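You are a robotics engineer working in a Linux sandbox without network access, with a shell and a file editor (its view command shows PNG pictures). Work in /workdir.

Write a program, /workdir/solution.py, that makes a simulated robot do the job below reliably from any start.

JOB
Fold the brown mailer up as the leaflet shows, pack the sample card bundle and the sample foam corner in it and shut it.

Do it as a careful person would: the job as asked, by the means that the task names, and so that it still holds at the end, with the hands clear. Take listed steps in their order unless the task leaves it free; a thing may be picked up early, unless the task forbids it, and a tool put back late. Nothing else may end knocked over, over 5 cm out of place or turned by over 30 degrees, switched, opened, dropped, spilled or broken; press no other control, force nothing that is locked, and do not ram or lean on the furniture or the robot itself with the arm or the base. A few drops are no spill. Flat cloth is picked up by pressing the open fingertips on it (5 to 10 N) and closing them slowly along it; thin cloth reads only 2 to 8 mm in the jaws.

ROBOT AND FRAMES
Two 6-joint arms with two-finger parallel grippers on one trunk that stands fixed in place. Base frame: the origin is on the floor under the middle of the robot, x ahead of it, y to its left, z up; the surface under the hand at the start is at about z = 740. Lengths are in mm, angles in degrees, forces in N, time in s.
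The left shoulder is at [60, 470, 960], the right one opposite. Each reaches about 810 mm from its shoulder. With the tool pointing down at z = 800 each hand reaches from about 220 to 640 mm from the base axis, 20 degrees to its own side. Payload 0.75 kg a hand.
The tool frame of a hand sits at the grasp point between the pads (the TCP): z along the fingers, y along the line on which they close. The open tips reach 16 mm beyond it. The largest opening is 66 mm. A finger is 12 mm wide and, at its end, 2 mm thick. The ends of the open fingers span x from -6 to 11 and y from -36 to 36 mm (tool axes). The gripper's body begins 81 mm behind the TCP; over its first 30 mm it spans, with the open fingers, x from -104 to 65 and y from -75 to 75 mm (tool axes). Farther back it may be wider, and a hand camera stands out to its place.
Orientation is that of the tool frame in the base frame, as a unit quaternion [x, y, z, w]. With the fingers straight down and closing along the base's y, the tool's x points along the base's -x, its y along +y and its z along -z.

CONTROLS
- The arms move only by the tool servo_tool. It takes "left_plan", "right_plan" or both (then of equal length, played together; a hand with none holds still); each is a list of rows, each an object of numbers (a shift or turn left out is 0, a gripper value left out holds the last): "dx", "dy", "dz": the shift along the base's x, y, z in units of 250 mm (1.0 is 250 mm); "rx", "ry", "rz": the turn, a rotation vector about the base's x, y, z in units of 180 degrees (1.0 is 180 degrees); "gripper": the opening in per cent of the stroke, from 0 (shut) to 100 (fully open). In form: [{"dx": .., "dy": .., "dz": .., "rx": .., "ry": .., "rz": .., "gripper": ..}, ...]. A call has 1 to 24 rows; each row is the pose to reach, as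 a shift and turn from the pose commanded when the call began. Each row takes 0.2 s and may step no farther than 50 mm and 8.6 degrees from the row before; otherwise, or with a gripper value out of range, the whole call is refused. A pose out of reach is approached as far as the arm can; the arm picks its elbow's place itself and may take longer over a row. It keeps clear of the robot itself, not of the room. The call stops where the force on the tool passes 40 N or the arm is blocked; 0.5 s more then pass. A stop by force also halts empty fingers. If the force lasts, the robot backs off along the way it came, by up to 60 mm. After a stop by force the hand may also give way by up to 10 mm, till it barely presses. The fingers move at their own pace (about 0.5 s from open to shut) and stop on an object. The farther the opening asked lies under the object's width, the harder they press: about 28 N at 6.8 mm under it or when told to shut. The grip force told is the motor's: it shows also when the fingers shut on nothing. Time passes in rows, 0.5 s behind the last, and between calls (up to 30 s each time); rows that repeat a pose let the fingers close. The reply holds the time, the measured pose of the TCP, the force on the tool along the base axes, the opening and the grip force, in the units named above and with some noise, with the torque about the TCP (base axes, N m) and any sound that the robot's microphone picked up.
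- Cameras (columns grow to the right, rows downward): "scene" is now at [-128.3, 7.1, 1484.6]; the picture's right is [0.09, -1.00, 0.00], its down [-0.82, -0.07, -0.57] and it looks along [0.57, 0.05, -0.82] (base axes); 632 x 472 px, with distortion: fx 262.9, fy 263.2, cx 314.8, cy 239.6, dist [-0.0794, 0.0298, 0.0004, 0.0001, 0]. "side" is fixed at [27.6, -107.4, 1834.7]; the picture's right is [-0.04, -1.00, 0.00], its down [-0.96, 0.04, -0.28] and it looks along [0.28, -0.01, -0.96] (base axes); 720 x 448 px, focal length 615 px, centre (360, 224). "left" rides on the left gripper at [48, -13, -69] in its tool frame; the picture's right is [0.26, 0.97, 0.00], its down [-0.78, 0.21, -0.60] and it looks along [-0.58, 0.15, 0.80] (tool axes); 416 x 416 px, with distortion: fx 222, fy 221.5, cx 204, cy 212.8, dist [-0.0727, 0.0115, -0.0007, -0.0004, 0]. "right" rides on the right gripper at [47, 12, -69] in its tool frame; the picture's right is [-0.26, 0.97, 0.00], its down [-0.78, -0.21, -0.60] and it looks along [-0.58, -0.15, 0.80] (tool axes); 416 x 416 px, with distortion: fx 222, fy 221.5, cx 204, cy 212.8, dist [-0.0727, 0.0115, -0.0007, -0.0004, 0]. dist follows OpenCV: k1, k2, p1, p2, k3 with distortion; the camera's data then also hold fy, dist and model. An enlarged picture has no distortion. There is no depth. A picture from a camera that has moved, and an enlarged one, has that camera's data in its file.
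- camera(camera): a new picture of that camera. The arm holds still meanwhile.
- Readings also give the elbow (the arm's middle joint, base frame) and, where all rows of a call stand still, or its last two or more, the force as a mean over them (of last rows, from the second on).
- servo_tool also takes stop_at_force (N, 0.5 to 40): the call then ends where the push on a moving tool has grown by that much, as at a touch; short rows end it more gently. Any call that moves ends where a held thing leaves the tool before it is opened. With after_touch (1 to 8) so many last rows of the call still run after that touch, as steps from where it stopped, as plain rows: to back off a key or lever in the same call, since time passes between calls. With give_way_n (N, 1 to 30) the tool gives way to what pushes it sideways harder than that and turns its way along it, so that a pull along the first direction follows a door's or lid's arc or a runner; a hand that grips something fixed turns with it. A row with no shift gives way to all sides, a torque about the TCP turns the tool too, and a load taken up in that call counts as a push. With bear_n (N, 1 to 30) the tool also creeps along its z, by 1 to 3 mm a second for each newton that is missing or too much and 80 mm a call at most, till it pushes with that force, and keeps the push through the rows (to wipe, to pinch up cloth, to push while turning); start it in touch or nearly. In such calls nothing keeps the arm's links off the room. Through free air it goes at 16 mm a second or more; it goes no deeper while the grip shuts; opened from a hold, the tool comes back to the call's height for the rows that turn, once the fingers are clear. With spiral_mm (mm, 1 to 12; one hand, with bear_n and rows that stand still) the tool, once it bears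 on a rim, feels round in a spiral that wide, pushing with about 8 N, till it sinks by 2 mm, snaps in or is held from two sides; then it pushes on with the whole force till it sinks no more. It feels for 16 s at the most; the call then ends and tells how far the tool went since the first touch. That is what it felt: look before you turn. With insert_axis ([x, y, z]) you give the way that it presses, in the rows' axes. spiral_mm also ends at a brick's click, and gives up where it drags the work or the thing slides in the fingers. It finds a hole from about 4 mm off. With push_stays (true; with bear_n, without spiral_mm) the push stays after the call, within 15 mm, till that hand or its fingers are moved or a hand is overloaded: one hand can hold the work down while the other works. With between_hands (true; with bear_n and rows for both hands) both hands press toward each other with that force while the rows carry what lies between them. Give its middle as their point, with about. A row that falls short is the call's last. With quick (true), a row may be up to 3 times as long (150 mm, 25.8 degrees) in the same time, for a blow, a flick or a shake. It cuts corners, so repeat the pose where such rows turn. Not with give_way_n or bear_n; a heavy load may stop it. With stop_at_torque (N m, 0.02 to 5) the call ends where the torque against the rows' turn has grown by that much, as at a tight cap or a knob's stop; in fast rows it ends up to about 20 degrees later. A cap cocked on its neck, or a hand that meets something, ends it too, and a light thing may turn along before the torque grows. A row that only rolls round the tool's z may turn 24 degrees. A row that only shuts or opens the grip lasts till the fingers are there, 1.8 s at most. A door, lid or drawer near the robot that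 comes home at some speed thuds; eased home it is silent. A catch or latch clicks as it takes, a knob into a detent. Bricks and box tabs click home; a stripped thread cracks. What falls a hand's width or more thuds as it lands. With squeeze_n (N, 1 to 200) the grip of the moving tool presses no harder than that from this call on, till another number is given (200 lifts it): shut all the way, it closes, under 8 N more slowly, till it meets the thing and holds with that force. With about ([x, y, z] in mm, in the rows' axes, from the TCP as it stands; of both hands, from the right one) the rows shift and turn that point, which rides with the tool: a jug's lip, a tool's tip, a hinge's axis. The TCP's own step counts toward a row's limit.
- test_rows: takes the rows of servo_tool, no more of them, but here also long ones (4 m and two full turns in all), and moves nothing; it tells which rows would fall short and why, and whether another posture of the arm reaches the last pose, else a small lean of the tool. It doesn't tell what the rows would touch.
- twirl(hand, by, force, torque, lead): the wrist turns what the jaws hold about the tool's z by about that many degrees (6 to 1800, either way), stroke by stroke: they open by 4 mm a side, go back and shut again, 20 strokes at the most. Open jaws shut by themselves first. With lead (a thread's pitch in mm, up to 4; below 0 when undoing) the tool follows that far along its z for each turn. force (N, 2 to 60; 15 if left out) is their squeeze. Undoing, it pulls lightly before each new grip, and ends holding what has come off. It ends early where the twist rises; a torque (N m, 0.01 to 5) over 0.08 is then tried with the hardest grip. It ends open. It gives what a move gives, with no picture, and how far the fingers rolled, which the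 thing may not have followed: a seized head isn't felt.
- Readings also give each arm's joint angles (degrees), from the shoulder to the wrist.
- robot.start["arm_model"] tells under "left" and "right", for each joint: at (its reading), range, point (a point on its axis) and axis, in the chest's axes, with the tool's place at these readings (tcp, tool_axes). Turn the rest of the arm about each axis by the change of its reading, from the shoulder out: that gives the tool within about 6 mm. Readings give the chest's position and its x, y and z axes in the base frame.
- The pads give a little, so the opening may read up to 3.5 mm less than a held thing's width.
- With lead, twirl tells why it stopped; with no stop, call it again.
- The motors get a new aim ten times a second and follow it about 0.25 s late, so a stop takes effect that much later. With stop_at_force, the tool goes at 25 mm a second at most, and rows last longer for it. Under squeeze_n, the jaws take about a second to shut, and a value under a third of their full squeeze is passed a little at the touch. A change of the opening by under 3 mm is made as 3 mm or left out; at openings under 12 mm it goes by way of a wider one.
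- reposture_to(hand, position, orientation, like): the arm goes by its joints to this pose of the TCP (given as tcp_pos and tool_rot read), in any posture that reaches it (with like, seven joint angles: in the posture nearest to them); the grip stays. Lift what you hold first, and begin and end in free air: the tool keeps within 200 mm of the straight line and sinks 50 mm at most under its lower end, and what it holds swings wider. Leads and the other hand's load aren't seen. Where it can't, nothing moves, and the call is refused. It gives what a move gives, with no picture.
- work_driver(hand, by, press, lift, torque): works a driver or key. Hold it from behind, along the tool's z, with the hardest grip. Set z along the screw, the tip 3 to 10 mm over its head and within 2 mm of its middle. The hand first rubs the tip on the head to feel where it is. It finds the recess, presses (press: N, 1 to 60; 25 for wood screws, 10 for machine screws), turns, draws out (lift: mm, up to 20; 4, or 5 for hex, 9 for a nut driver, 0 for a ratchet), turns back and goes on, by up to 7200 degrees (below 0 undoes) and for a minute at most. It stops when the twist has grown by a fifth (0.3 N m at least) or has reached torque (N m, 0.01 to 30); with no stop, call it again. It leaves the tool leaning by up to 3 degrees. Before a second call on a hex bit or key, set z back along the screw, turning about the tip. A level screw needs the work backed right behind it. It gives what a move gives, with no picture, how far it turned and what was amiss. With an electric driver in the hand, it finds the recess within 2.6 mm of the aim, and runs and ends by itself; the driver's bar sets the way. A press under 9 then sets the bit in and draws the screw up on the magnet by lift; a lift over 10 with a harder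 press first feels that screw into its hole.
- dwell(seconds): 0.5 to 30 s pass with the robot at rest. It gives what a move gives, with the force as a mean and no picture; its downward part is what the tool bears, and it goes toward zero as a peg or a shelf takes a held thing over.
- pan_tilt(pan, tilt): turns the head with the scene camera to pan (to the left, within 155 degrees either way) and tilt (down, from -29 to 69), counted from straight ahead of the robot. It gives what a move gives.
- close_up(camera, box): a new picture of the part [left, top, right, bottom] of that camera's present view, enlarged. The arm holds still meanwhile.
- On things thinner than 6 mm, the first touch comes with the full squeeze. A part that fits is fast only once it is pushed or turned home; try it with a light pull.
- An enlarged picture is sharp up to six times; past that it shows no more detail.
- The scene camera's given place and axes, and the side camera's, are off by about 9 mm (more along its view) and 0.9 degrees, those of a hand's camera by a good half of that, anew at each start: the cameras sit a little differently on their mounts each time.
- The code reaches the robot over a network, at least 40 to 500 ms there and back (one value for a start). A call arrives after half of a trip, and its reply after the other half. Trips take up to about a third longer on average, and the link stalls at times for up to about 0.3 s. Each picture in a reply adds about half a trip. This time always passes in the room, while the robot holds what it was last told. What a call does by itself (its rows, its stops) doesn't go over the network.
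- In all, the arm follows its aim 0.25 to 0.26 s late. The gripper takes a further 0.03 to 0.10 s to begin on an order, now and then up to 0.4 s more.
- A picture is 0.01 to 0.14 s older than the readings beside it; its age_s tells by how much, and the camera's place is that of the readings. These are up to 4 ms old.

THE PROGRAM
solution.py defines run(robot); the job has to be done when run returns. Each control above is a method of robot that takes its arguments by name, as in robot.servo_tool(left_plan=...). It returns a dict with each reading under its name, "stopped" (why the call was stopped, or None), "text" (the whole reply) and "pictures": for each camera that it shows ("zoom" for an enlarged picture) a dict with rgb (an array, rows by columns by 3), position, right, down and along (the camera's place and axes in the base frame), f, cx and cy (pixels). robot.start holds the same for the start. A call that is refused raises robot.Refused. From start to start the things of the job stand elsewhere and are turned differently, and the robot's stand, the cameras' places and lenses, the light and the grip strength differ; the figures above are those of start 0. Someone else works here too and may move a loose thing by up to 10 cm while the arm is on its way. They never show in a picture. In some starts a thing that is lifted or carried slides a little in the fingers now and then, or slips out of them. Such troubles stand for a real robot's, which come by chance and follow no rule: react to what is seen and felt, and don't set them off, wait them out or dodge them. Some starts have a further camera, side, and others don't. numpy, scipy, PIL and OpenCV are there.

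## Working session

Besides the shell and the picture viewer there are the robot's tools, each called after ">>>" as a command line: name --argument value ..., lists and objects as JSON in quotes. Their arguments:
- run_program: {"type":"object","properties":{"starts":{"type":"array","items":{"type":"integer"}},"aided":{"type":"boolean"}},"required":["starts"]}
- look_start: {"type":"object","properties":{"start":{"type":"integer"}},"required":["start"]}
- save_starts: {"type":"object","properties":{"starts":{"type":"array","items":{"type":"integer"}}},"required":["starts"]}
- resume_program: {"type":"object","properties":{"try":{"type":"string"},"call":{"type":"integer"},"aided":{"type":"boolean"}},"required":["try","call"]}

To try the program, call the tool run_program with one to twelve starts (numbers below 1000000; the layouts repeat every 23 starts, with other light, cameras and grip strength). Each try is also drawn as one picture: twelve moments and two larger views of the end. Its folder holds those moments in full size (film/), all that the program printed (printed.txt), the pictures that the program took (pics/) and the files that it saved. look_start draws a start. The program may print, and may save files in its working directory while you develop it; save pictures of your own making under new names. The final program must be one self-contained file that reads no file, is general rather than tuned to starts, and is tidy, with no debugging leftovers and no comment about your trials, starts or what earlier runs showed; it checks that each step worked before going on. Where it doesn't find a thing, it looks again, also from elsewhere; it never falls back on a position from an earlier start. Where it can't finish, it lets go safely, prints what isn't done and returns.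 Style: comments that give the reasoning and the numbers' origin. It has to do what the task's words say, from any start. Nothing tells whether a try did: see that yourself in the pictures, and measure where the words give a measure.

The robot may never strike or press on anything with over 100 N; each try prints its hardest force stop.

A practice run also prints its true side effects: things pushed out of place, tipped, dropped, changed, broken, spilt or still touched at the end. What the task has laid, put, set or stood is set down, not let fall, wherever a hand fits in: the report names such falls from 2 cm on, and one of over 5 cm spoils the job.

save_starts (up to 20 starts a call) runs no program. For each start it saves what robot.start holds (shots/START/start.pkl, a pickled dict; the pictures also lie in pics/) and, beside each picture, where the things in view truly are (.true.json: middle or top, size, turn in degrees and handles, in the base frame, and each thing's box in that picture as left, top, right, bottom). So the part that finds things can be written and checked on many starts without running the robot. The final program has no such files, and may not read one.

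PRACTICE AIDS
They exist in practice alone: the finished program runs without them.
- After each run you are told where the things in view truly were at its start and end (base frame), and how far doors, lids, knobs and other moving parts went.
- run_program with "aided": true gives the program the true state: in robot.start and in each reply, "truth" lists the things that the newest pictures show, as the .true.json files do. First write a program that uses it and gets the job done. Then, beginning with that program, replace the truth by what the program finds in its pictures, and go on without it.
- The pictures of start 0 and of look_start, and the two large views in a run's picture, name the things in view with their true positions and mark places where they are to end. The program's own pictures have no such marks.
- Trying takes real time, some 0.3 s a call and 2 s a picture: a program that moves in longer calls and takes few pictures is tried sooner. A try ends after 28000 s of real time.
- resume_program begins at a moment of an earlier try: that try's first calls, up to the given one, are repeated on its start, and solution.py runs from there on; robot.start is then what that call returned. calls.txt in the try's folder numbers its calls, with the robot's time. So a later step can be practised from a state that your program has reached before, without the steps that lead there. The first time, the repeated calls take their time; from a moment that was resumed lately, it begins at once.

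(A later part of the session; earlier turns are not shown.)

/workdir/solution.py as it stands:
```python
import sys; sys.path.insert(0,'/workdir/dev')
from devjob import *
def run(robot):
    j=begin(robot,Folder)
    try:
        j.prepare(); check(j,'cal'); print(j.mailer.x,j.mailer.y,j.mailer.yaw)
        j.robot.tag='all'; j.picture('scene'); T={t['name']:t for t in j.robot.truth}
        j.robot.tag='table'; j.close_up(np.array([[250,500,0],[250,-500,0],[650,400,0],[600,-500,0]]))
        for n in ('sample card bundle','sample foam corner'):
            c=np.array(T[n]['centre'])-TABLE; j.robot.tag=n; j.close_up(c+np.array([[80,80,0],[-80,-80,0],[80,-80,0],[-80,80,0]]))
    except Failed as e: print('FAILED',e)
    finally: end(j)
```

```bash
cd /workdir; cat src/f_cell.py src/g_hands.py
```

```text
# ---------------------------------------------------------------- the work cell
DOWN = aim([0, 0, -1], [-1, 0, 0])
REST = {'left': np.array([300.0, 400, 210]), 'right': np.array([300.0, -400, 210])}
# Hand poses for calibrating: lean of the fingers forward and inward, turn about the vertical, distance of the camera.
# None leans straight away from the shoulder, where the wrist would be singular.
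SURVEY = ((0.0, 0.0, -20, 290), (0.5, -0.2, -50, 230), (0.3, -0.3, -100, 250), (0.0, 0.0, -90, 210), (-0.25, 0.3, -70, 280),
          (-0.3, 0.6, 10, 270), (-0.4, 0.6, 60, 230), (0.1, 0.2, 100, 260), (0.0, 0.2, 40, 220), (0.2, 0.1, -10, 240))


class Cell(Arms):
    """The arms together with the cameras and what is known of the mailer."""

    def __init__(self, robot):
        super().__init__(robot)
        self.overview = View(robot.start['pictures']['scene'])
        self.scene_error = np.zeros(6)
        self.mailer = None

    def picture(self, camera):
        return View(self.robot.camera(camera=camera)['pictures'][camera])

    def close_up(self, points):
        """An enlarged scene picture that holds the given points."""
        pixels = self.overview.moved(self.scene_error).project(points)
        size = self.overview.size
        half = np.minimum(size / 2, size * max(((np.ptp(pixels, axis=0) / 2 + 8) / size).max(), 1 / 12))
        middle = np.clip((pixels.min(0) + pixels.max(0)) / 2, half, size - half)
        box = [int(v) for v in (*(middle - half), *(middle + half))]
        return View(self.robot.close_up(camera='scene', box=box)['pictures']['zoom']).moved(self.scene_error)

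    def mailer_view(self, mailer):
        return self.close_up(edge_points(mailer, self.overview.position)[0])

    def fit_mailer(self, view, guess, folds=None, slack=10.0):
        """Fits the place, and the creases in folds (name: expected error in degrees), to a view."""
        folds = folds or {}

        def changed(x):
            return Mailer(guess.x + x[0], guess.y + x[1], guess.yaw + x[2],
                          guess.folds | {name: guess.folds[name] + d for name, d in zip(folds, x[3:])})

        scale = view.data['f'] / np.linalg.norm(view.position - guess.world([0, 0, 0]))     # pixels per mm
        reaches = [max(4, round(slack * scale * k)) for k in (2, 2, 1.2, 0.7)] + [4, 4]
        x, _, count, share = fit_outline(lambda x: (view, changed(x)), [slack, slack, slack / 3, *folds.values()], reaches)
        return changed(x), count, share

    def find_blank(self):
        guess = search_blank(self.picture('scene').moved(self.scene_error))
        view = self.mailer_view(guess)
        blank = self.fit_mailer(view, guess)[0]
        _, _, count, share = self.fit_camera(view, blank)
        return (blank, view) if count > 120 and share > 0.6 else (None, None)

    @staticmethod
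    def fit_camera(view, blank):
        return fit_outline(lambda x: (view.moved(x), blank), [12] * 3 + [0.02] * 3, (30, 30, 20, 12, 8, 5, 4))

    def survey_poses(self, hand, blank):
        """Hand poses from which the hand's camera looks at the blank."""
        s = -SIDE[hand]
        for forward, inward, yaw, distance in SURVEY:
            R = aim([forward, -s * inward, -1], yawed(s * yaw) @ [-1, 0, 0])
            target = np.array([min(blank.x + 40, 390), blank.y + s * 50, 0])
            p = target - R @ (distance * unit([-0.58, 0.15 * s, 0.8]) + [48, -13 * s, -69])
            # Stay above the deck's edge, short of the leaflet and within easy reach.
            yield np.array([np.clip(p[0], 250, 370), s * np.clip(s * p[1], -20, 400), max(p[2], 115)]), R

    def survey(self, hand, blank):
        """Pictures of the blank from many postures; each gives the true pose of the camera relative to the blank."""
        arm, fixes, corners = self.arm[hand], [], []
        for p, R in self.survey_poses(hand, blank):
            if arm.solve(p, R, arm.wanted) is None:
                continue
            self.move({hand: [Way(p, R, OPEN)]}, step=48, turn=8)
            view = self.picture(hand)
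            p, R = arm.pose()
            mount = view.at((view.position - p) @ R, R.T @ view.axes)
            corners.append([find_finger_corner(view, mount.project(finger_corner(side, arm.width)), side) for side in (-1, 1)])
            x, information, count, share = fit_outline(lambda x: (view.moved(x), blank), [20] * 3 + [0.06] * 3,
                                                       (35, 35, 30, 20, 12, 8, 5, 4))
            if count > 60 and share > 0.6:
                # Play in the joints adds about 0.5 mm and 0.1 degrees to the fit's own uncertainty.
                doubt = np.linalg.inv(information) + np.diag([0.5] * 3 + [0.002] * 3) ** 2
                fixes.append((arm.q, view.moved(x), np.linalg.cholesky(np.linalg.inv(doubt)).T))
        self.move({hand: [Way(REST[hand], DOWN, OPEN)]}, step=48, turn=8)
        return fixes, mount, np.median(corners, 0), arm.width

    def calibrate(self):
        """Finds the errors of both arms and of the scene camera, with the flat blank as the gauge."""
        blank, view = self.find_blank()
        if blank is None:
            return False
        for arm in self.arm.values():
            arm.errors = np.zeros(18)
        surveys = {hand: self.survey(hand, blank) for hand in HANDS}
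        again = self.find_blank()[0]
        if (again is None or np.hypot(again.x - blank.x, again.y - blank.y) > 2 or abs(wrap(again.yaw - blank.yaw)) > 1
                or min(len(s[0]) for s in surveys.values()) < 5):
            return False
        # Expected sizes: joint zeros, the arm's foot, the camera's mount; then the blank's place and the table's height.
        sizes = np.r_[np.radians([1, 1, 1, 2.5, 2.5, 2.5]), [4] * 3, np.radians([0.3] * 3), [4] * 3, np.radians([0.35] * 3)]
        sizes = np.r_[sizes, sizes, 20, 20, 10, 0.03]

        def misses(x):
            out, pivot, Q = [x / sizes], blank.world([0, 0, 0]), spin([0, 0, x[39]])
            for hand, errors in zip(HANDS, (x[:18], x[18:36])):
                fixes, mount, corners, width = surveys[hand]
                mount = mount.moved(errors[12:])
                out.append((mount.project([finger_corner(side, width) for side in (-1, 1)]) - corners).ravel() / 0.8)
                for q, seen, weight in fixes:
                    p, R = self.arm[hand].pose(q, errors)
                    position = pivot + x[36:39] + Q @ (seen.position - pivot)
                    out.append(weight @ np.r_[p + R @ mount.position - position, turn_between(Q @ seen.axes, R @ mount.axes)])
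            return np.concatenate(out)

        x = least_squares(misses, np.zeros(40), x_scale=sizes, loss='soft_l1', f_scale=2).x
        for hand, errors in zip(HANDS, (x[:18], x[18:36])):
            errors[8] -= x[38]
            self.arm[hand].errors, self.arm[hand].mount = errors, surveys[hand][1].moved(errors[12:])
        self.mailer = Mailer(blank.x + x[36], blank.y + x[37], blank.yaw + np.degrees(x[39]))
        change = self.fit_camera(view, self.mailer)[0]
        self.scene_error = np.r_[self.scene_error[:3] + change[:3],
                                 turn_between(np.eye(3), spin(change[3:]) @ spin(self.scene_error[3:]))]
        return True

    def prepare(self):
        for hand in HANDS:
            self.reposture(hand, REST[hand], DOWN)
        if not any(self.calibrate() for _ in range(3)):
            raise Failed('the flat mailer was not found')


# ---------------------------------------------------------------- simple moves
UP = np.array([0.0, 0.0, 1.0])


def finger(R, toward, opening):
    """The end of the finger that lies toward a direction, in the tool frame."""
    return TIP + [0, np.sign(R[:, 1] @ toward) * opening / 2, 0]


class Hands(Cell):
    """Moves that the steps of the job are made of; places are in the mailer's frame."""

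    def way(self, point, R, opening=None, tip=TIP, push=(0, 0, 0)):
        R = self.mailer.axes @ R
        return Way(self.mailer.world(point) - R @ tip, R, opening, self.mailer.axes @ push)

    def where(self, hand, tip=TIP):
        p, R = self.arm[hand].pose()
        return self.mailer.local(p + R @ tip)

    def go(self, hand, *ways, **options):
        return self.move({hand: ways}, **options)

    def touch(self, hand, *ways, step=6, turn=4, **options):
        """A slow move in contact."""
        return self.move({hand: ways}, step=step, turn=turn, free=False, **options)

    def wait(self, seconds):
        self.take(self.robot.dwell(seconds=seconds))

    def swing(self, **goals):
        """Takes hands through free air by their joints, never lower than the lower end of the way."""
        ways = {}
        for hand, goal in goals.items():
            arm = self.arm[hand]
            arm.trim = np.zeros(3)
            q = arm.posture(goal.p, goal.R)
            if q is None:
                raise Failed(f'the {hand} arm does not reach {np.round(goal.p + TABLE)}')
            count = 1 + int(np.abs(q - arm.wanted).max() / np.radians(4.5))
            poses = [arm.pose(between_q) for between_q in np.linspace(arm.wanted, q, count + 1)]
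            floor = min(poses[0][0][2], goal.p[2])
            ways[hand] = [Way([*p[:2], max(p[2], floor)], R, goal.opening) for p, R in poses[1:]]
        return self.move(ways, step=48, turn=8.4)

    def shift(self, hand, by, opening=None, **options):
        """Ends any push and moves straight from where the hand is."""
        arm = self.arm[hand]
        p, R = arm.pose()
        arm.wanted, arm.trim = arm.q, np.zeros(3)
        return self.go(hand, Way(p + self.mailer.axes @ by, R, opening), **options)

    def rest(self, *hands):
        self.swing(**{hand: Way(REST[hand], DOWN) for hand in hands})
        for hand in hands:
            if not self.arm[hand].synced:
                self.reposture(hand, REST[hand], DOWN)

    def settle(self, hand, way, within=0.8):
        """Goes to a pose in free air and trims the aim until the fingertips stand over it."""
        arm = self.arm[hand]
        for attempt in range(4):
            self.go(hand, way, free=attempt == 0)
            p, R = arm.pose()
            miss = (way.p + way.R @ TIP - p - R @ TIP) * [1, 1, 0]
            if np.abs(miss).max() < within:
                break
            arm.trim = arm.trim + miss

    def follow(self, hand, *ways, step=9, give=20):
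        """A slow move against a light load: what the soft arm lags behind is added to its aim, up to give mm."""
        arm = self.arm[hand]
        for way in ways:
            for _ in range(3):
                self.touch(hand, way, step=step, turn=6)
                p, R = arm.pose()
                miss = way.p + way.R @ TIP - p - R @ TIP
                arm.trim = arm.trim + 0.7 * miss
                arm.trim *= give / max(give, np.linalg.norm(arm.trim))
                if np.linalg.norm(miss) < 3.5:
                    break

    def press(self, hand, way):
        """Comes down on a surface and bears on it."""
        return self.touch(hand, *[Way(way.p, way.R, way.opening)] * 2, way, step=4)

    def hold(self, hand, point, R, force=20):
        """Pins the mailer to the table with the shut fingertips."""
        point, back = np.array([*point, 6.0][:3]), -R[:, 2]
        self.swing(**{hand: self.way(point + 50 * back + 75 * UP, R, 0)})
        self.go(hand, self.way(point + 12 * UP, R))
        self.press(hand, self.way(point, R, push=-force * UP))

    def let_go(self, hand):
        self.shift(hand, 12 * UP, step=6, free=False)
        back = -self.mailer.axes.T @ self.arm[hand].pose()[1][:, 2]
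        self.shift(hand, 50 * back + 65 * UP)
```

```bash
cd /workdir; cat src/h_fold.py; cat dev/devjob.py dev/dry.py dev/lib.py
```

```text
# ---------------------------------------------------------------- folding
LEVEL = -1.8


class Folder(Hands):
    def drag_points(self, goal):
        """For each hand a flat spot of the blank that it reaches well, here and at the goal, far from the other."""
        spots = [(x * SIDE[hand], y) for hand in HANDS for x, y, crease in (
            (70, -15, None), (125, -15, f'{hand} outer'), (195, 0, f'{hand} inner'), (115, 85, 'back'), (60, 88, 'back'),
            (55, 170, 'back'), (60, -88, 'front')) if abs(self.mailer.folds.get(crease, 0)) < 5]

        def ease(hand, spot):
            places = [m.world([*spot, 0]) for m in (self.mailer, goal)]
            return min(min(p[0] - 265, 560 - np.linalg.norm((p - self.arm[hand].points[0])[:2]) + 60, 30) for p in places)

        def apart(a, b):
            return min((m.world([*a, 0]) - m.world([*b, 0]))[1] for m in (self.mailer, goal))

        return max(((a, b) for a in spots for b in spots if apart(a, b) > 140),
                   key=lambda ab: min(ease('left', ab[0]), ease('right', ab[1])) + 0.05 * min(apart(*ab), 260))

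    def drag(self, goal):
        """Slides the mailer toward a place with a fingertip of each hand."""
        turn = wrap(goal.yaw - self.mailer.yaw)
        part = min(1, 40 / max(abs(turn), 1))
        start, change = np.array([self.mailer.x, self.mailer.y, self.mailer.yaw]), np.array([goal.x - self.mailer.x, goal.y - self.mailer.y, turn]) * part
        stations = [Mailer(*(start + change * k)) for k in np.linspace(0, 1, 5)]
        spots = dict(zip(HANDS, self.drag_points(stations[-1])))
        upright = self.mailer.folds['back'] > 30
        R = {hand: aim([0.1, 0.45 * SIDE[hand], -1], [0, -SIDE[hand], 0] if upright else [-1, 0, 0]) for hand in HANDS}

        def at(hand, mailer, height, push=(0, 0, 0)):
            return Way(mailer.world([*spots[hand], height]) - R[hand] @ TIP, R[hand], 0, push)

        self.swing(**{hand: at(hand, stations[0], 110) for hand in HANDS})
        self.move({hand: [at(hand, stations[0], 16)] for hand in HANDS})
        for hand in HANDS:
            self.press(hand, at(hand, stations[0], 5, -13 * UP))
        ways = {}
        for hand in HANDS:
            along = at(hand, stations[-1], 0).p - at(hand, stations[0], 0).p
            along = along / max(np.linalg.norm(along), 15)
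            ways[hand] = [at(hand, m, 5, 3 * along - 13 * UP) for m in stations[1:]]
        longest = max(np.linalg.norm(ways[hand][-1].p - at(hand, stations[0], 5).p) for hand in HANDS)
        fine = np.linspace(0, 1, 2 + int(longest / 9))[1:]
        self.move({hand: [at(hand, Mailer(*(start + change * k)), 5, ways[hand][0].push) for k in fine] for hand in HANDS}, free=False)
        for hand in HANDS:
            self.shift(hand, 15 * UP, step=6, free=False)
        self.move({hand: [at(hand, stations[-1], 110)] for hand in HANDS})
        self.rest(*HANDS)
        self.mailer = Mailer(*(start + change), self.mailer.folds)

    def grip_at(self, crease, outward, camera):
        """Poses with one fingertip at a crease and the hand tilted away from the other finger."""
        crease, outward = np.array([*crease, 4.0]), np.array([*outward, 0.0])

        def grip(tilt, opening, width=None, inset=0, lift=0, force=0):
            R = rot(np.cross(outward, UP), tilt) @ aim(-UP, camera)
            return self.way(crease - inset * outward + lift * UP, R, opening, finger(R, -outward, width or opening), -force * UP)

        return grip

    def first_lift(self, hand, grip, inset, width, tilt=54, level=-2.3, force=17):
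        self.swing(**{hand: grip(level, OPEN, inset=inset, lift=110)})
        self.settle(hand, grip(level, OPEN, inset=inset, lift=12))
        self.press(hand, grip(level, OPEN, inset=inset, force=force))
        self.touch(hand, *[grip(level, w, inset=i, force=force) for w, i in zip(np.linspace(OPEN, width, 4)[1:], np.linspace(inset, -1, 4)[1:])])
        self.note('bitten %.0f T%s' % (self.reply[hand + '_grip_force'], self.reply[hand + '_wrist_torque']))
        if self.touch(hand, grip(tilt, width, inset=-1, force=force), turn=4):
            self.note('tilted %.0f' % self.reply[hand + '_grip_force'])
            self.touch(hand, grip(tilt / 2, width, inset=-1, force=force), turn=5)
        self.touch(hand, grip(tilt / 2, OPEN, inset=1, force=12))
        self.touch(hand, grip(tilt / 2, OPEN, inset=1, lift=5))
        self.go(hand, grip(tilt / 2, OPEN, lift=110))

    def side_way(self, hand, u, z, lean, opening, outer=False, Y=-12, push=(0, 0, 0), lift=0):
        """A pose for a side wall: the inner (or outer) fingertip u mm out from the middle, the hand leaning outward."""
        s = SIDE[hand]
        R = aim([-s * np.tan(np.radians(lean)), 0.08, -1], [0, 1, 0])
        return self.way([s * u, Y, z], R, opening, finger(R, [s if outer else -s, 0, 0], opening), push)

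    def raise_side(self, hand):
        def at(radius, angle, opening=OPEN):
            return self.side_way(hand, HALF_X + radius * np.cos(np.radians(angle)), radius * np.sin(np.radians(angle)), 44, opening, True, Y=0)

        self.swing(**{hand: at(175, 31, 40)})
        self.go(hand, at(145, 8, 40))
        self.touch(hand, at(138, 2, 40), at(79, 3, 40), step=9)
        self.note('under')
        for part in ((at(70, 15, 40), at(58, 28, 46)), (at(52, 45, 60),), (at(52, 62), at(54, 76))):
            self.touch(hand, *part, step=6)
            self.note('raised')
        self.touch(hand, at(60, 50), at(110, 28), step=14)
        self.go(hand, at(175, 36), at(205, 46))

    def roll_side(self, hand):
        s = SIDE[hand]

        def at(u, z, lean, opening, force=0):
            R = aim([-s * np.tan(np.radians(lean)), 0.22, -1], [0, 1, 0])
            return self.way([s * u, 10, z], R, opening, finger(R, [-s, 0, 0], opening), -force * UP)

        self.swing(**{hand: at(200, 170, 1, OPEN)})
        self.go(hand, at(200, 76, 1, OPEN))
        for part in (((160, 85, 3, 66), (107, 92, 7, 66), (90, 88, 10, 66), (74, 81, 10, 66), (63, 72, 10, 66), (60, 60, 10, 66), (60, 58, 10, 44)),
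                     ((61, 51, 8, 39), (66, 46, 5, 33), (74, 45, 2, 24), (80, 46, 0, 17), (86, 47, 0, 6, 2), (89, 47, 0, 0, 5), (89, 47, 0, 0, 5), (89, 47, 0, 0, 5))):
            self.touch(hand, *[at(*p) for p in part], step=5, turn=3)
            self.note('roll %d' % part[-1][0])

    def seat_side(self, hand):
        """While one hand squeezes the double wall, the other presses its ridge down until the tabs click."""
        s, other = SIDE[hand], OTHER[hand]
        for _ in range(6):
            if self.arm[hand].width > 9:
                self.wait(1)
        middle = self.where(hand)
        lean, turn = np.radians([70, 35])
        fingers = [s * np.sin(lean) * np.cos(turn), np.sin(lean) * np.sin(turn), -np.cos(lean)]
        R = rot(fingers, 12 * s) @ aim(fingers, -UP)

        def at(back, lift, force=0):
            return self.way([middle[0] + 7 * s, middle[1] - 48, 75 + lift] - back * R[:, 2], R, 0, push=-force * UP)

        self.reposture(other, at(120, 30).p, at(120, 30).R, -1)
        self.go(other, at(50, 10), at(0, 9), step=20)
        self.note('over')
        clicks = self.clicks
        self.press(other, at(0, 0, 8))
        self.touch(other, at(0, -1, 26))
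        p, grip = self.arm[hand].pose(self.arm[hand].wanted)
        self.touch(hand, *[Way(p, grip, 0, -7 * UP)] * 3, squeeze_n=9)
        self.foot(hand, 'eased')
        self.touch(hand, *[Way(p, grip, 20)] * 3, squeeze_n=200)
        for force in (26, 31):
            if self.clicks > clicks:
                break
            self.touch(other, at(0, -3, force))
            self.foot(hand, 'pressed %d' % force)
        self.shift(other, 7 * UP, step=6, free=False)
        self.go(other, at(50, 6), at(120, 30))
        self.reposture(other, REST[other], DOWN)

    def lift_back(self):
        grip = self.grip_at((-108, 53), (0, 1), [-1, 0, 0])
        hand, level, force, width = 'left', -2.8, 18, 51
        self.swing(left=grip(level, OPEN, lift=60))
        self.settle(hand, grip(level, OPEN, lift=12))
        self.press(hand, grip(level, OPEN, force=force))
        self.touch(hand, *[grip(level, width, force=force)] * 2, steady=True)
        self.touch(hand, grip(54, width, force=force), turn=6, step=10)
        self.touch(hand, grip(27, width, force=force), turn=5)
        self.touch(hand, grip(27, 62, inset=-3, force=12), grip(27, 62, inset=-3, lift=8))
        self.go(hand, grip(27, 62, inset=20, lift=110))

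    def fold_back(self):
        def at(angle, radius, back, X=-56, force=0):
            a = np.radians(angle)
            return self.way([X, HALF_Y + radius * np.cos(a), 1.5 + radius * np.sin(a)], aim(-np.array(back), -UP), 0,
                            push=force * np.array([0, -np.sin(a), np.cos(a)]))

        low, flat, steep = (-0.75, 0.38, 0.55), (-0.85, 0.45, 0.28), (-0.65, 0.55, 0.52)
        self.swing(left=at(29, 220, low, -150))
        self.go('left', at(8, 190, low, -115))
        self.touch('left', at(8.3, 177, low, -66), step=10)
        self.touch('left', at(20, 172, flat), at(35, 168, flat), at(52, 150, flat, force=1), at(62, 110, flat, force=1),
                   at(70, 68, flat, -50, 2), step=12)
        self.touch('left', at(85, 55, flat, -48, 3), at(100, 52, (-0.75, 0.5, 0.42), -46, 4), at(114, 50, steep, -45, 6), at(128, 50, steep, -45, 10))
        self.note('over')
        self.touch('left', at(110, 51, steep, -45), at(85, 55, steep), at(52, 60, steep), step=12)
        self.go('left', at(45, 150, steep, -200))

    def raise_front(self, hand):
        grip = self.grip_at((SIDE[hand] * 48, -HALF_Y), (0, -1), [SIDE[hand], 0, 0])
        self.swing(**{hand: grip(LEVEL, OPEN, inset=3, lift=110)})
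        self.settle(hand, grip(LEVEL, OPEN, inset=3, lift=35))
        self.press(hand, grip(LEVEL, OPEN, inset=3, force=10))
        self.touch(hand, *[grip(LEVEL, w, inset=3, force=10) for w in (58, 50, 40, 30, 20, 12)])
        self.note('shut %.0f' % self.reply[hand + '_grip_force'])
        self.touch(hand, grip(15, 12, inset=3, force=10))
        self.touch(hand, grip(0, 60, inset=6, lift=8), step=10)
        self.go(hand, grip(0, 60, inset=6, lift=100))

    def overfold_front(self, hand):
        s = SIDE[hand]
        R = aim([-0.1 * s, 0.28, -1], [s, 0, 0])

        def at(angle, radius=50, force=0):
            a = np.radians(angle)
            return self.way([35 * s, -HALF_Y - radius * np.cos(a), 1.5 + radius * np.sin(a)], R, 0, push=force * np.array([0, np.sin(a), np.cos(a)]))

        self.swing(**{hand: at(60, 140)})
        self.go(hand, at(38, 95), at(15, 78))
        self.touch(hand, at(20, 58), at(40, 42, 1), at(70, 42, 1), at(100, 47, 3), at(130, force=5), step=8)
        self.note('130')
        self.touch(hand, at(143, force=13), at(154, force=24), step=3)
        self.note('152')
        self.touch(hand, at(140), at(110), at(80), at(60), step=14)
        self.go(hand, at(70, 140))

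    def fold_front_ear(self, hand):
        """Sweeps the ear round with the inner face of one finger, low down, until it lies against the wall."""
        s = SIDE[hand]

        def at(angle, radius=40, z=10, opening=34):
            a, roll = np.radians([angle, np.clip(angle, -30, 90)])
            ahead = np.array([-s * np.sin(roll), np.cos(roll), 0])
            lean = np.interp(angle, [45, 95, 150], [-0.14, 0, 0.42])
            R = aim([0, -lean, -1], [s * np.cos(roll), np.sin(roll), 0])
            return self.way([s * (90 + radius * np.cos(a)), radius * np.sin(a) - HALF_Y, z], R, opening, finger(R, -ahead, opening))

        self.swing(**{hand: at(-62, 42, 110, 50)})
        self.go(hand, at(-62, 42, 14, 50), step=20)
        self.touch(hand, *[at(a) for a in (-30, 0, 30, 60)], step=7, turn=7)
        self.note('60')
        self.touch(hand, *[at(a) for a in (90, 115, 140)], step=7, turn=7)
        self.note('140')
        self.touch(hand, at(160, 42), at(182, 42))
        self.note('174')
        self.touch(hand, at(145), at(115), at(90), at(65), step=12, turn=8)
        self.go(hand, at(65, 40, 110))

    def fold_back_ear(self, hand):
        s = SIDE[hand]

        def at(angle, radius=42, up=18, lift=0):
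            lean = np.interp(angle, [90, 160], [0, 1])
            R = aim([-s * (0.8 - 0.45 * lean), 0.12 * lean, -1], [s, 0, 0])
            return self.way(self.mailer.but({f'{hand} back ear': angle}).on(f'{hand} back ear', s * (90 + radius), HALF_Y + up) + lift * UP, R, 0)

        def point(X, Y, z):
            return self.way([s * X, Y, z], aim([-s * 0.8, 0, -1], [s, 0, 0]), 0)

        self.swing(**{hand: point(230, 92, 110)})
        self.go(hand, point(175, 92, 14))
        self.touch(hand, point(134, 90, 10), step=10)
        self.touch(hand, *[at(a, 44, 12) for a in (0, 25, 50)])
        self.note('50')
        self.touch(hand, *[at(a) for a in (75, 100, 125)])
        self.note('125')
        self.touch(hand, at(150))
        self.note('150')
        self.touch(hand, at(115), at(90), at(60, 50), step=12, turn=8)
        self.go(hand, at(45, 75, lift=85))

    def clamp_ear(self, hand):
        """Grips a back ear and presses it down on the base: that stands the back wall upright and pins the mailer."""
        s, ear = SIDE[hand], f'{hand} back ear'
        now = self.mailer.folds['back']

        def at(wall, opening, lift=0, force=0):
            point = self.mailer.but({'back': wall, ear: 90}).on(ear, s * 123, HALF_Y + 22)
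            R = aim([0, np.interp(wall, [55, 90], [0.05, 0.27]), -1], [0, 1, 0])
            return self.way(point + lift * UP, R, opening, push=-force * UP)

        self.swing(**{hand: at(now, 50, 90)})
        self.go(hand, at(now, 50), step=20)
        self.touch(hand, at(now, 0), at(now, 0), at(now, 0), steady=True)
        self.note('gripped')
        self.touch(hand, *[at(wall, 0, force=force) for wall, force in zip(np.linspace(now, 92, 4)[1:], (3, 6, 14))])
        self.note('clamped')

    def hold_edge(self, hand, Y, force):
        """Bears on a double wall's outer edge with the flank lying flat, clear of the lid and its wings."""
        s = SIDE[hand]
        self.hold(hand, (s * 89, Y, 68), aim([-2.45 * s, 0, -1], [0, -1, 0]), force)

    def hold_wall(self, hand, Y, force):
        """Bears on a double wall with the finger's flank; its thin end would cut into the narrow top strip."""
        s = SIDE[hand]
        self.hold(hand, (s * 75, Y, 65), aim([-1.3 * s, 0.1, -1], [0, -1, 0]), force)

    def wing_way(self, hand, angle, radius, opening, z=104, force=0):
        """The front fingertip on a circle round the wing's crease, which moves forward as the lid gives."""
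        s, a = SIDE[hand], np.radians(angle)
        R = aim([-1.8 * s, 0, -1], [s, 0, 0])
        Y = HALF_Y - np.interp(angle, [0, 30, 60, 100], [0, 6, 6, 0]) - radius * np.sin(a)
        return self.way([s * (82 + radius * np.cos(a)), Y, z], R, opening, finger(R, [0, -1, 0], opening), -force * UP)

    def pinch_wing(self, hand):
        """One finger sweeps the wing round while the other stays behind the lid; then they pinch the two flat."""
        def at(*place):
            return self.wing_way(hand, *place)

        self.swing(**{hand: at(-10, 130, 0, 200)})
        self.go(hand, at(-20, 75, 0, 130), at(-28, 42, 0))
        self.follow(hand, at(0, 38, 0), at(25, 38, 22), at(45, 38, 36), at(65, 38, 48), at(85, 38, 54), at(108, 38, 54), at(132, 38, 48))
        self.note('132')
        self.arm[hand].trim = self.arm[hand].trim / 2
        self.touch(hand, at(155, 37, 26), *[at(175, 37, 0)] * 3, step=9)
        self.shift(hand, 0 * UP, free=False)
        self.note('pinched')

    def release_wing(self, hand):
        def at(*place):
            return self.wing_way(hand, *place)

        self.arm[hand].trim = np.zeros(3)
        self.touch(hand, at(172, 37, 12), at(150, 40, 32), at(120, 48, 60), at(85, 56, 66), step=14)
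        self.go(hand, at(30, 110, 66, 170))

    @staticmethod
    def lid_spot(hand, lid, flap, reach):
        """The place on the outside of the flap (reach > 0) or of the lid (reach < 0), counted from their crease."""
        a, b = np.radians([lid, lid + flap * (reach > 0)])
        return np.array([SIDE[hand] * 15, HALF_Y - 109.5 * np.sin(a) - reach * np.sin(b) + 1.5 * np.cos(b),
                         64.4 + 109.5 * np.cos(a) + reach * np.cos(b) + 1.5 * np.sin(b)])

    def lid_way(self, hand, point, lean, opening, front=True, force=0):
        """The front (or back) fingertip at a point; high up the hand leans toward its shoulder to stay in reach."""
        s = SIDE[hand]
        R = aim([-s * np.interp(point[2], [90, 160], [0.2, 0.6]), np.tan(np.radians(lean)), -1], [s, 0, 0])
        return self.way(point, R, opening, finger(R, [0, -1 if front else 1, 0], opening), -force * UP)

    def fold_flap(self, hand):
        def at(flap, reach=42, lean=0):
            return self.lid_way(hand, self.lid_spot(hand, 3, flap, reach), lean, 0)

        self.swing(**{hand: at(0, 85)})
        self.go(hand, at(-20, 75), at(-28, 46), step=25)
        self.follow(hand, *[at(flap) for flap in (0, 25, 50, 75)])
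        self.note('75')
        self.follow(hand, at(97, 40, 5), at(118, 40, 12))
        self.note('118')
        self.arm[hand].trim = np.zeros(3)
        self.touch(hand, at(90), at(60, 46), step=14)
        self.go(hand, at(45, 90))

    def shut_lid(self, hand):
        """The front finger bends the flap and leads the lid down; the back finger then cradles the lid against it."""
        def spot(*place):
            return self.lid_spot(hand, *place)

        def at(*place):
            return self.lid_way(hand, *place)

        def cradle(lid, flap, reach, back):
            point = spot(lid, flap, reach)
            gap = spot(lid, flap, -back) - point
            return at(point, np.degrees(np.arctan2(gap[2], gap[1])), min(np.linalg.norm(gap), OPEN))

        lid, flap = self.mailer.folds['lid'], self.mailer.folds['flap']
        self.swing(**{hand: at(spot(lid, flap, 42) + 55 * UP, -5, 54)})
        self.go(hand, at(spot(lid, flap - 15, 48), -8, 54), step=25)
        self.follow(hand, at(spot(lid + 3, 85, 40), -10, 54), at(spot(lid + 2, 104, 40), -12, 49))
        self.note('0/104')
        self.follow(hand, cradle(lid + 4, 112, 39, 30), cradle(max(lid + 4, 22), 113, 38, 33))
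        self.note('22/113')
        self.follow(hand, cradle(36, 115, 38, 40), cradle(50, 118, 38, 48))
        self.note('50/118')
        self.follow(hand, cradle(58, 118, 36, 48), cradle(67, 112, 28, 48))
        self.note('67/112')
        self.touch(hand, at(spot(72, 0, -42), 0, OPEN, False, 2), at(spot(80, 0, -40), -5, OPEN, False, 4))
        self.note('80')
        self.touch(hand, at(spot(90, 0, -38), -5, OPEN, False, 12))
        self.note('90')
        self.touch(hand, at(spot(90, 0, -38) + 25 * UP, -5, OPEN, False))
        self.go(hand, at(spot(90, 0, -38) + 110 * UP, -5, OPEN, False))
from lib import *
import os
SHORT={'front wall':'front','back wall':'back','lid':'lid','tuck flap':'flap'}
for _h in HANDS: SHORT.update({_h+' outer wall':_h+' outer',_h+' wall top':_h+' top',_h+' inner wall':_h+' inner',_h+' front ear':_h+' front ear',_h+' back ear':_h+' back ear',_h+' lid wing':_h+' wing'})
def tfolds(truth): return {SHORT[t['name'][13:]]:t['now'] for t in truth or [] if 'now' in t}
def tpose(truth):
    for t in truth or []:
        if t['name']=='brown mailer': return t['centre'][:2]+[t['yaw'],t['tilt']]
    return []
def ab(n): return ''.join(w[0] for w in n.split()) if ' ' in n else n
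def fs(f,lim=1.5): return ' '.join('%s=%.0f'%(ab(k),v) for k,v in sorted(f.items()) if abs(v)>lim)
class Rec:
    def __init__(s,robot): s.robot=robot; s.start=robot.start; s.log=[]; s.n=0; s.truth=None; s.job=None; s.tag=''; s.Refused=robot.Refused
    def __getattr__(s,name):
        f=getattr(s.robot,name)
        def call(**kw):
            r=f(**kw); s.n+=1
            if r.get('stopped'): print('STOP',s.n,r['stopped'])
            if 'sound' in r.get('text','').lower() or 'click' in r.get('text','').lower(): print('HEARD',s.n,r.get('heard','?'+r['text'][-80:]))
            for c,p in (r.get('pictures') or {}).items():
                if name not in('camera','close_up'): continue
                s.truth=r.get('truth'); p=dict(p); p['truth']=s.truth; p['tag']=s.tag; p['n']=s.n; p['state']={k:v for k,v in s.job.reply.items() if k not in('pictures','text','truth','arm_model')}
                j=s.job; p['scene_error']=j.scene_error; p['mailer']=j.mailer and (j.mailer.x,j.mailer.y,j.mailer.yaw,dict(j.mailer.folds)); p['errors']={h:j.arm[h].errors for h in HANDS}
                s.log.append((kw.get('camera')+('_zoom' if c=='zoom' else ''),p))
            return r
        return call
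def begin(robot,cls,ck=None):
    rec=Rec(robot)
    if ck:
        d=pickle.load(open(ck,'rb')); j=object.__new__(cls); j.__dict__.update(d['job']); j.robot=rec; rec.n=d['n']; j.reply=d['reply']; [a.__dict__.setdefault('synced',True) for a in j.arm.values()]
    else: j=cls(rec)
    rec.job=j; return j
def check(j,name):
    if getattr(j,'dry',0): return
    d={k:v for k,v in j.__dict__.items() if k not in('robot','reply','play','move')}
    pickle.dump(dict(job=d,n=j.robot.n,reply={k:v for k,v in j.reply.items() if k!='pictures'}),open('ck_%s.pkl'%name,'wb')); print('CK',name,j.robot.n)
def end(j): pickle.dump(j.robot.log,open('log.pkl','wb'))
def peek(j,tag,P=None,rad=150):
    j.robot.tag=tag
    if P is None: v=j.mailer_view(j.mailer)
    else: v=j.close_up(j.mailer.world(np.array(P)+rad*np.array([[1,0,0],[-1,0,0],[0,1,0],[0,-1,0]])))
    j.robot.tag=''; f=tfolds(j.robot.truth); print(tag,'|',fs(f),tpose(j.robot.truth)); return v,f
def tip(j,h,t=TIP): p,R=j.arm[h].pose(); return j.mailer.local(p+R@t)
def rep(j,h,tag='',t=TIP):
    a=j.arm[h]; p,R=a.pose(a.wanted); print(tag,h[0],'want',j.mailer.local(p+R@t),'at',tip(j,h,t),'F',a.force@j.mailer.axes)
def at(j,P,R,g=None,t=TIP,F=(0,0,0)):
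    R=j.mailer.axes@R; return Way(j.mailer.world(P)-R@t,R,g,j.mailer.axes@F)
class Dry:
    start=None; Refused=Exception
    def dwell(s,**k): return s.job.reply
def dry(j):
    def play(commands,**o):
        for h,p in commands.items():
            a=j.arm[h]; a.command=p[-1][0]; a.q=a.command+a.lag(a.command,0)
            for q,g in p:
                if g is not None: a.opening=a.width=g
            P,R=a.pose(); z=min((P+R@(TIP+[0,s*a.opening/2,0]))[2] for s in(-1,1)); a.force=np.array([0,0,3*max(0,2-z)])
        return True
    for a in j.arm.values(): a.lag_terms=a.lag_terms*0; a.learn=lambda k:0; a.lead=lambda q,p:0*q
    def reposture(h,p,R,bend=1):
        a=j.arm[h]; q=a.posture(p,R,bend)
        if q is None: raise Failed('reposture %s'%p)
        j.play({h:[(x,None) for x in np.linspace(a.q,q,20)]}); a.wanted=q; a.push=np.zeros(3); a.trim=np.zeros(3); a.synced=True
    j.reposture=reposture
    j.play=play; j.close_up=lambda *a,**k:None; j.picture=lambda *a,**k:None; j.mailer_view=lambda *a,**k:None
    j.fit_mailer=lambda v,g,*a,**k:(g,300,1.0); j.robot.robot.job=j; j.dry=True
_begin=begin
def begin(robot,cls,ck=None):
    if isinstance(robot,Dry) and not ck:
        robot.start=pickle.load(open('/workdir/shots/12/start.pkl','rb')); j=_begin(robot,cls); j.mailer=Mailer(*eval(os.environ.get('M','387,130,-88')))
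        for h,a in j.arm.items(): a.q=a.wanted=a.command=a.solve(REST[h],DOWN,a.q); a.synced=True
        j.prepare=lambda:None
    else: j=_begin(robot,cls,ck)
    if isinstance(robot,Dry): dry(j)
    return j

def trace(j):
    move=j.move; j.robot.moves=[]
    def wrapped(ways,**o):
        q0={h:j.arm[h].q for h in ways}; ok=move(ways,**o)
        for h in ways:
            a=j.arm[h]; p,R,pts,ax=a.chain(a.q)
            j.robot.moves.append(dict(h=h,q=a.q,q0=q0[h],qc=a.command,want=a.wanted,s=a.heading,g=a.load(a.q),F=a.force,T=np.array(j.reply.get(h+'_wrist_torque',[0,0,0])),free=o.get('free',True),J=np.r_[np.cross(ax,p-pts).T,ax.T],R=R,tag=j.robot.tag,n=j.robot.n))
        return ok
    j.move=wrapped
def end(j):
    pickle.dump(j.robot.log,open('log.pkl','wb')); pickle.dump(j.robot.__dict__.get('moves',[]),open('moves.pkl','wb'))
def tf(j,n=None,P=(0,-60,30),r=110):
    j.close_up(j.mailer.world(np.array(P)+r*np.array([[1,0,0],[-1,0,0],[0,1,0],[0,-1,0]]))); f=tfolds(j.robot.truth)
    return f.get(n,np.nan) if n else fs(f)
def hover(j,h,w,tol=0.8):
    a=j.arm[h]; off=np.zeros(3)
    for k in range(4):
        j.move({h:[Way(w.p+off,w.R,w.opening)]},free=k==0); e=w.p-a.pose()[0]
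        if np.abs(e[:2]).max()<tol: break
        off=off+e*[1,1,0]
    return j.mailer.axes.T@off
def relook(j,tag='look'):
    v,f=peek(j,tag); j.mailer=j.fit_mailer(v,j.mailer.but(f))[0]
def wait(j,s): j.take(j.robot.dwell(seconds=s))
def note(j,tag):
    j.robot.tag=tag; j.close_up(j.mailer.world(np.array([[230,0,0],[-230,0,0],[0,200,100],[0,-120,0]]))); j.robot.tag=''
    if getattr(j,'dry',0): return
    s=' '.join('%s%s w%.0f F%s'%(h[0],np.round(j.where(h)).astype(int).tolist(),j.arm[h].width,np.round(j.arm[h].force@j.mailer.axes).astype(int).tolist()) for h in HANDS if j.where(h)[2]<170).replace(', ',',')
    print(' ',tag,s,'|',fs(tfolds(j.robot.truth)),str(tpose(j.robot.truth)).replace('.0','').replace(' ',''))
Hands.note=note
def relook(j,tag='look',dryf=None):
    if getattr(j,'dry',0): j.mailer=j.mailer.but(dryf); return
    j.robot.tag=tag; v=j.mailer_view(j.mailer); j.robot.tag=''; f=tfolds(j.robot.truth); m,c,s=j.fit_mailer(v,j.mailer.but(f),slack=14); j.mailer=m
    print(tag,'|',fs(f),tpose(j.robot.truth),'fit %.0f %.0f %.1f n%d %.2f'%(m.x,m.y,m.yaw,c,s))
def fold(j,**f):
    j.mailer=j.mailer.but({k.replace('_',' '):v for k,v in f.items()})

def need(j,name,lo,hi=999):
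    if getattr(j,'dry',0): return
    v=tfolds(j.robot.truth).get(name)
    if v is not None and not lo<=v<=hi: raise Failed('%s=%.0f'%(name,v))

def resync(j):
    if getattr(j,'dry',0):
        for a in j.arm.values(): a.synced=True
        return
    L=pickle.load(open('/workdir/runs/051_start12/ck_ri.pkl','rb'))['job']['arm']
    for h in HANDS: j.arm[h].lag_terms=L[h].lag_terms; j.arm[h].lag_doubt=L[h].lag_doubt; j.reposture(h,REST[h],DOWN)
def foot(j,h,tag):
    j.robot.tag=tag; j.close_up(j.mailer.world(np.array([[150,0,0],[-150,0,0],[0,100,100],[0,-80,0]]))); j.robot.tag=''
    if getattr(j,'dry',0): return
    f=tfolds(j.robot.truth); o,t,i=[f.get(h+' '+n,np.nan) for n in('outer','top','inner')]; a=np.radians(np.cumsum([o,t,i])); L=np.array([63.1,6.8,65.3])
    s=' '.join('%s%s w%.1f F%s'%(k[0],np.round(j.where(k)).astype(int).tolist(),j.arm[k].width,np.round(j.arm[k].force@j.mailer.axes).astype(int).tolist()) for k in HANDS).replace(', ',',')
    print(' ',tag,s,'g%.0f'%j.reply[h+'_grip_force'],'| %.1f %.1f %.1f foot u%.1f z%.1f'%(o,t,i,93.2+L@np.cos(a),1.5+L@np.sin(a)),'b%.0f f%.0f'%(f.get('back',np.nan),f.get('front',np.nan)),str(tpose(j.robot.truth)).replace('.0','').replace(' ',''))
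Hands.foot=foot
import sys,os,runpy; sys.path.insert(0,'/workdir/dev')
import devjob
os.makedirs('/tmp/dry',exist_ok=True); os.chdir('/tmp/dry')
runpy.run_path('/workdir/solution.py')['run'](devjob.Dry())
import glob,pickle,sys,time
for _f in sorted(glob.glob('/workdir/src/*.py')): exec(compile(open(_f).read(),_f,'exec'))
np.set_printoptions(precision=1,suppress=True,linewidth=200)
```

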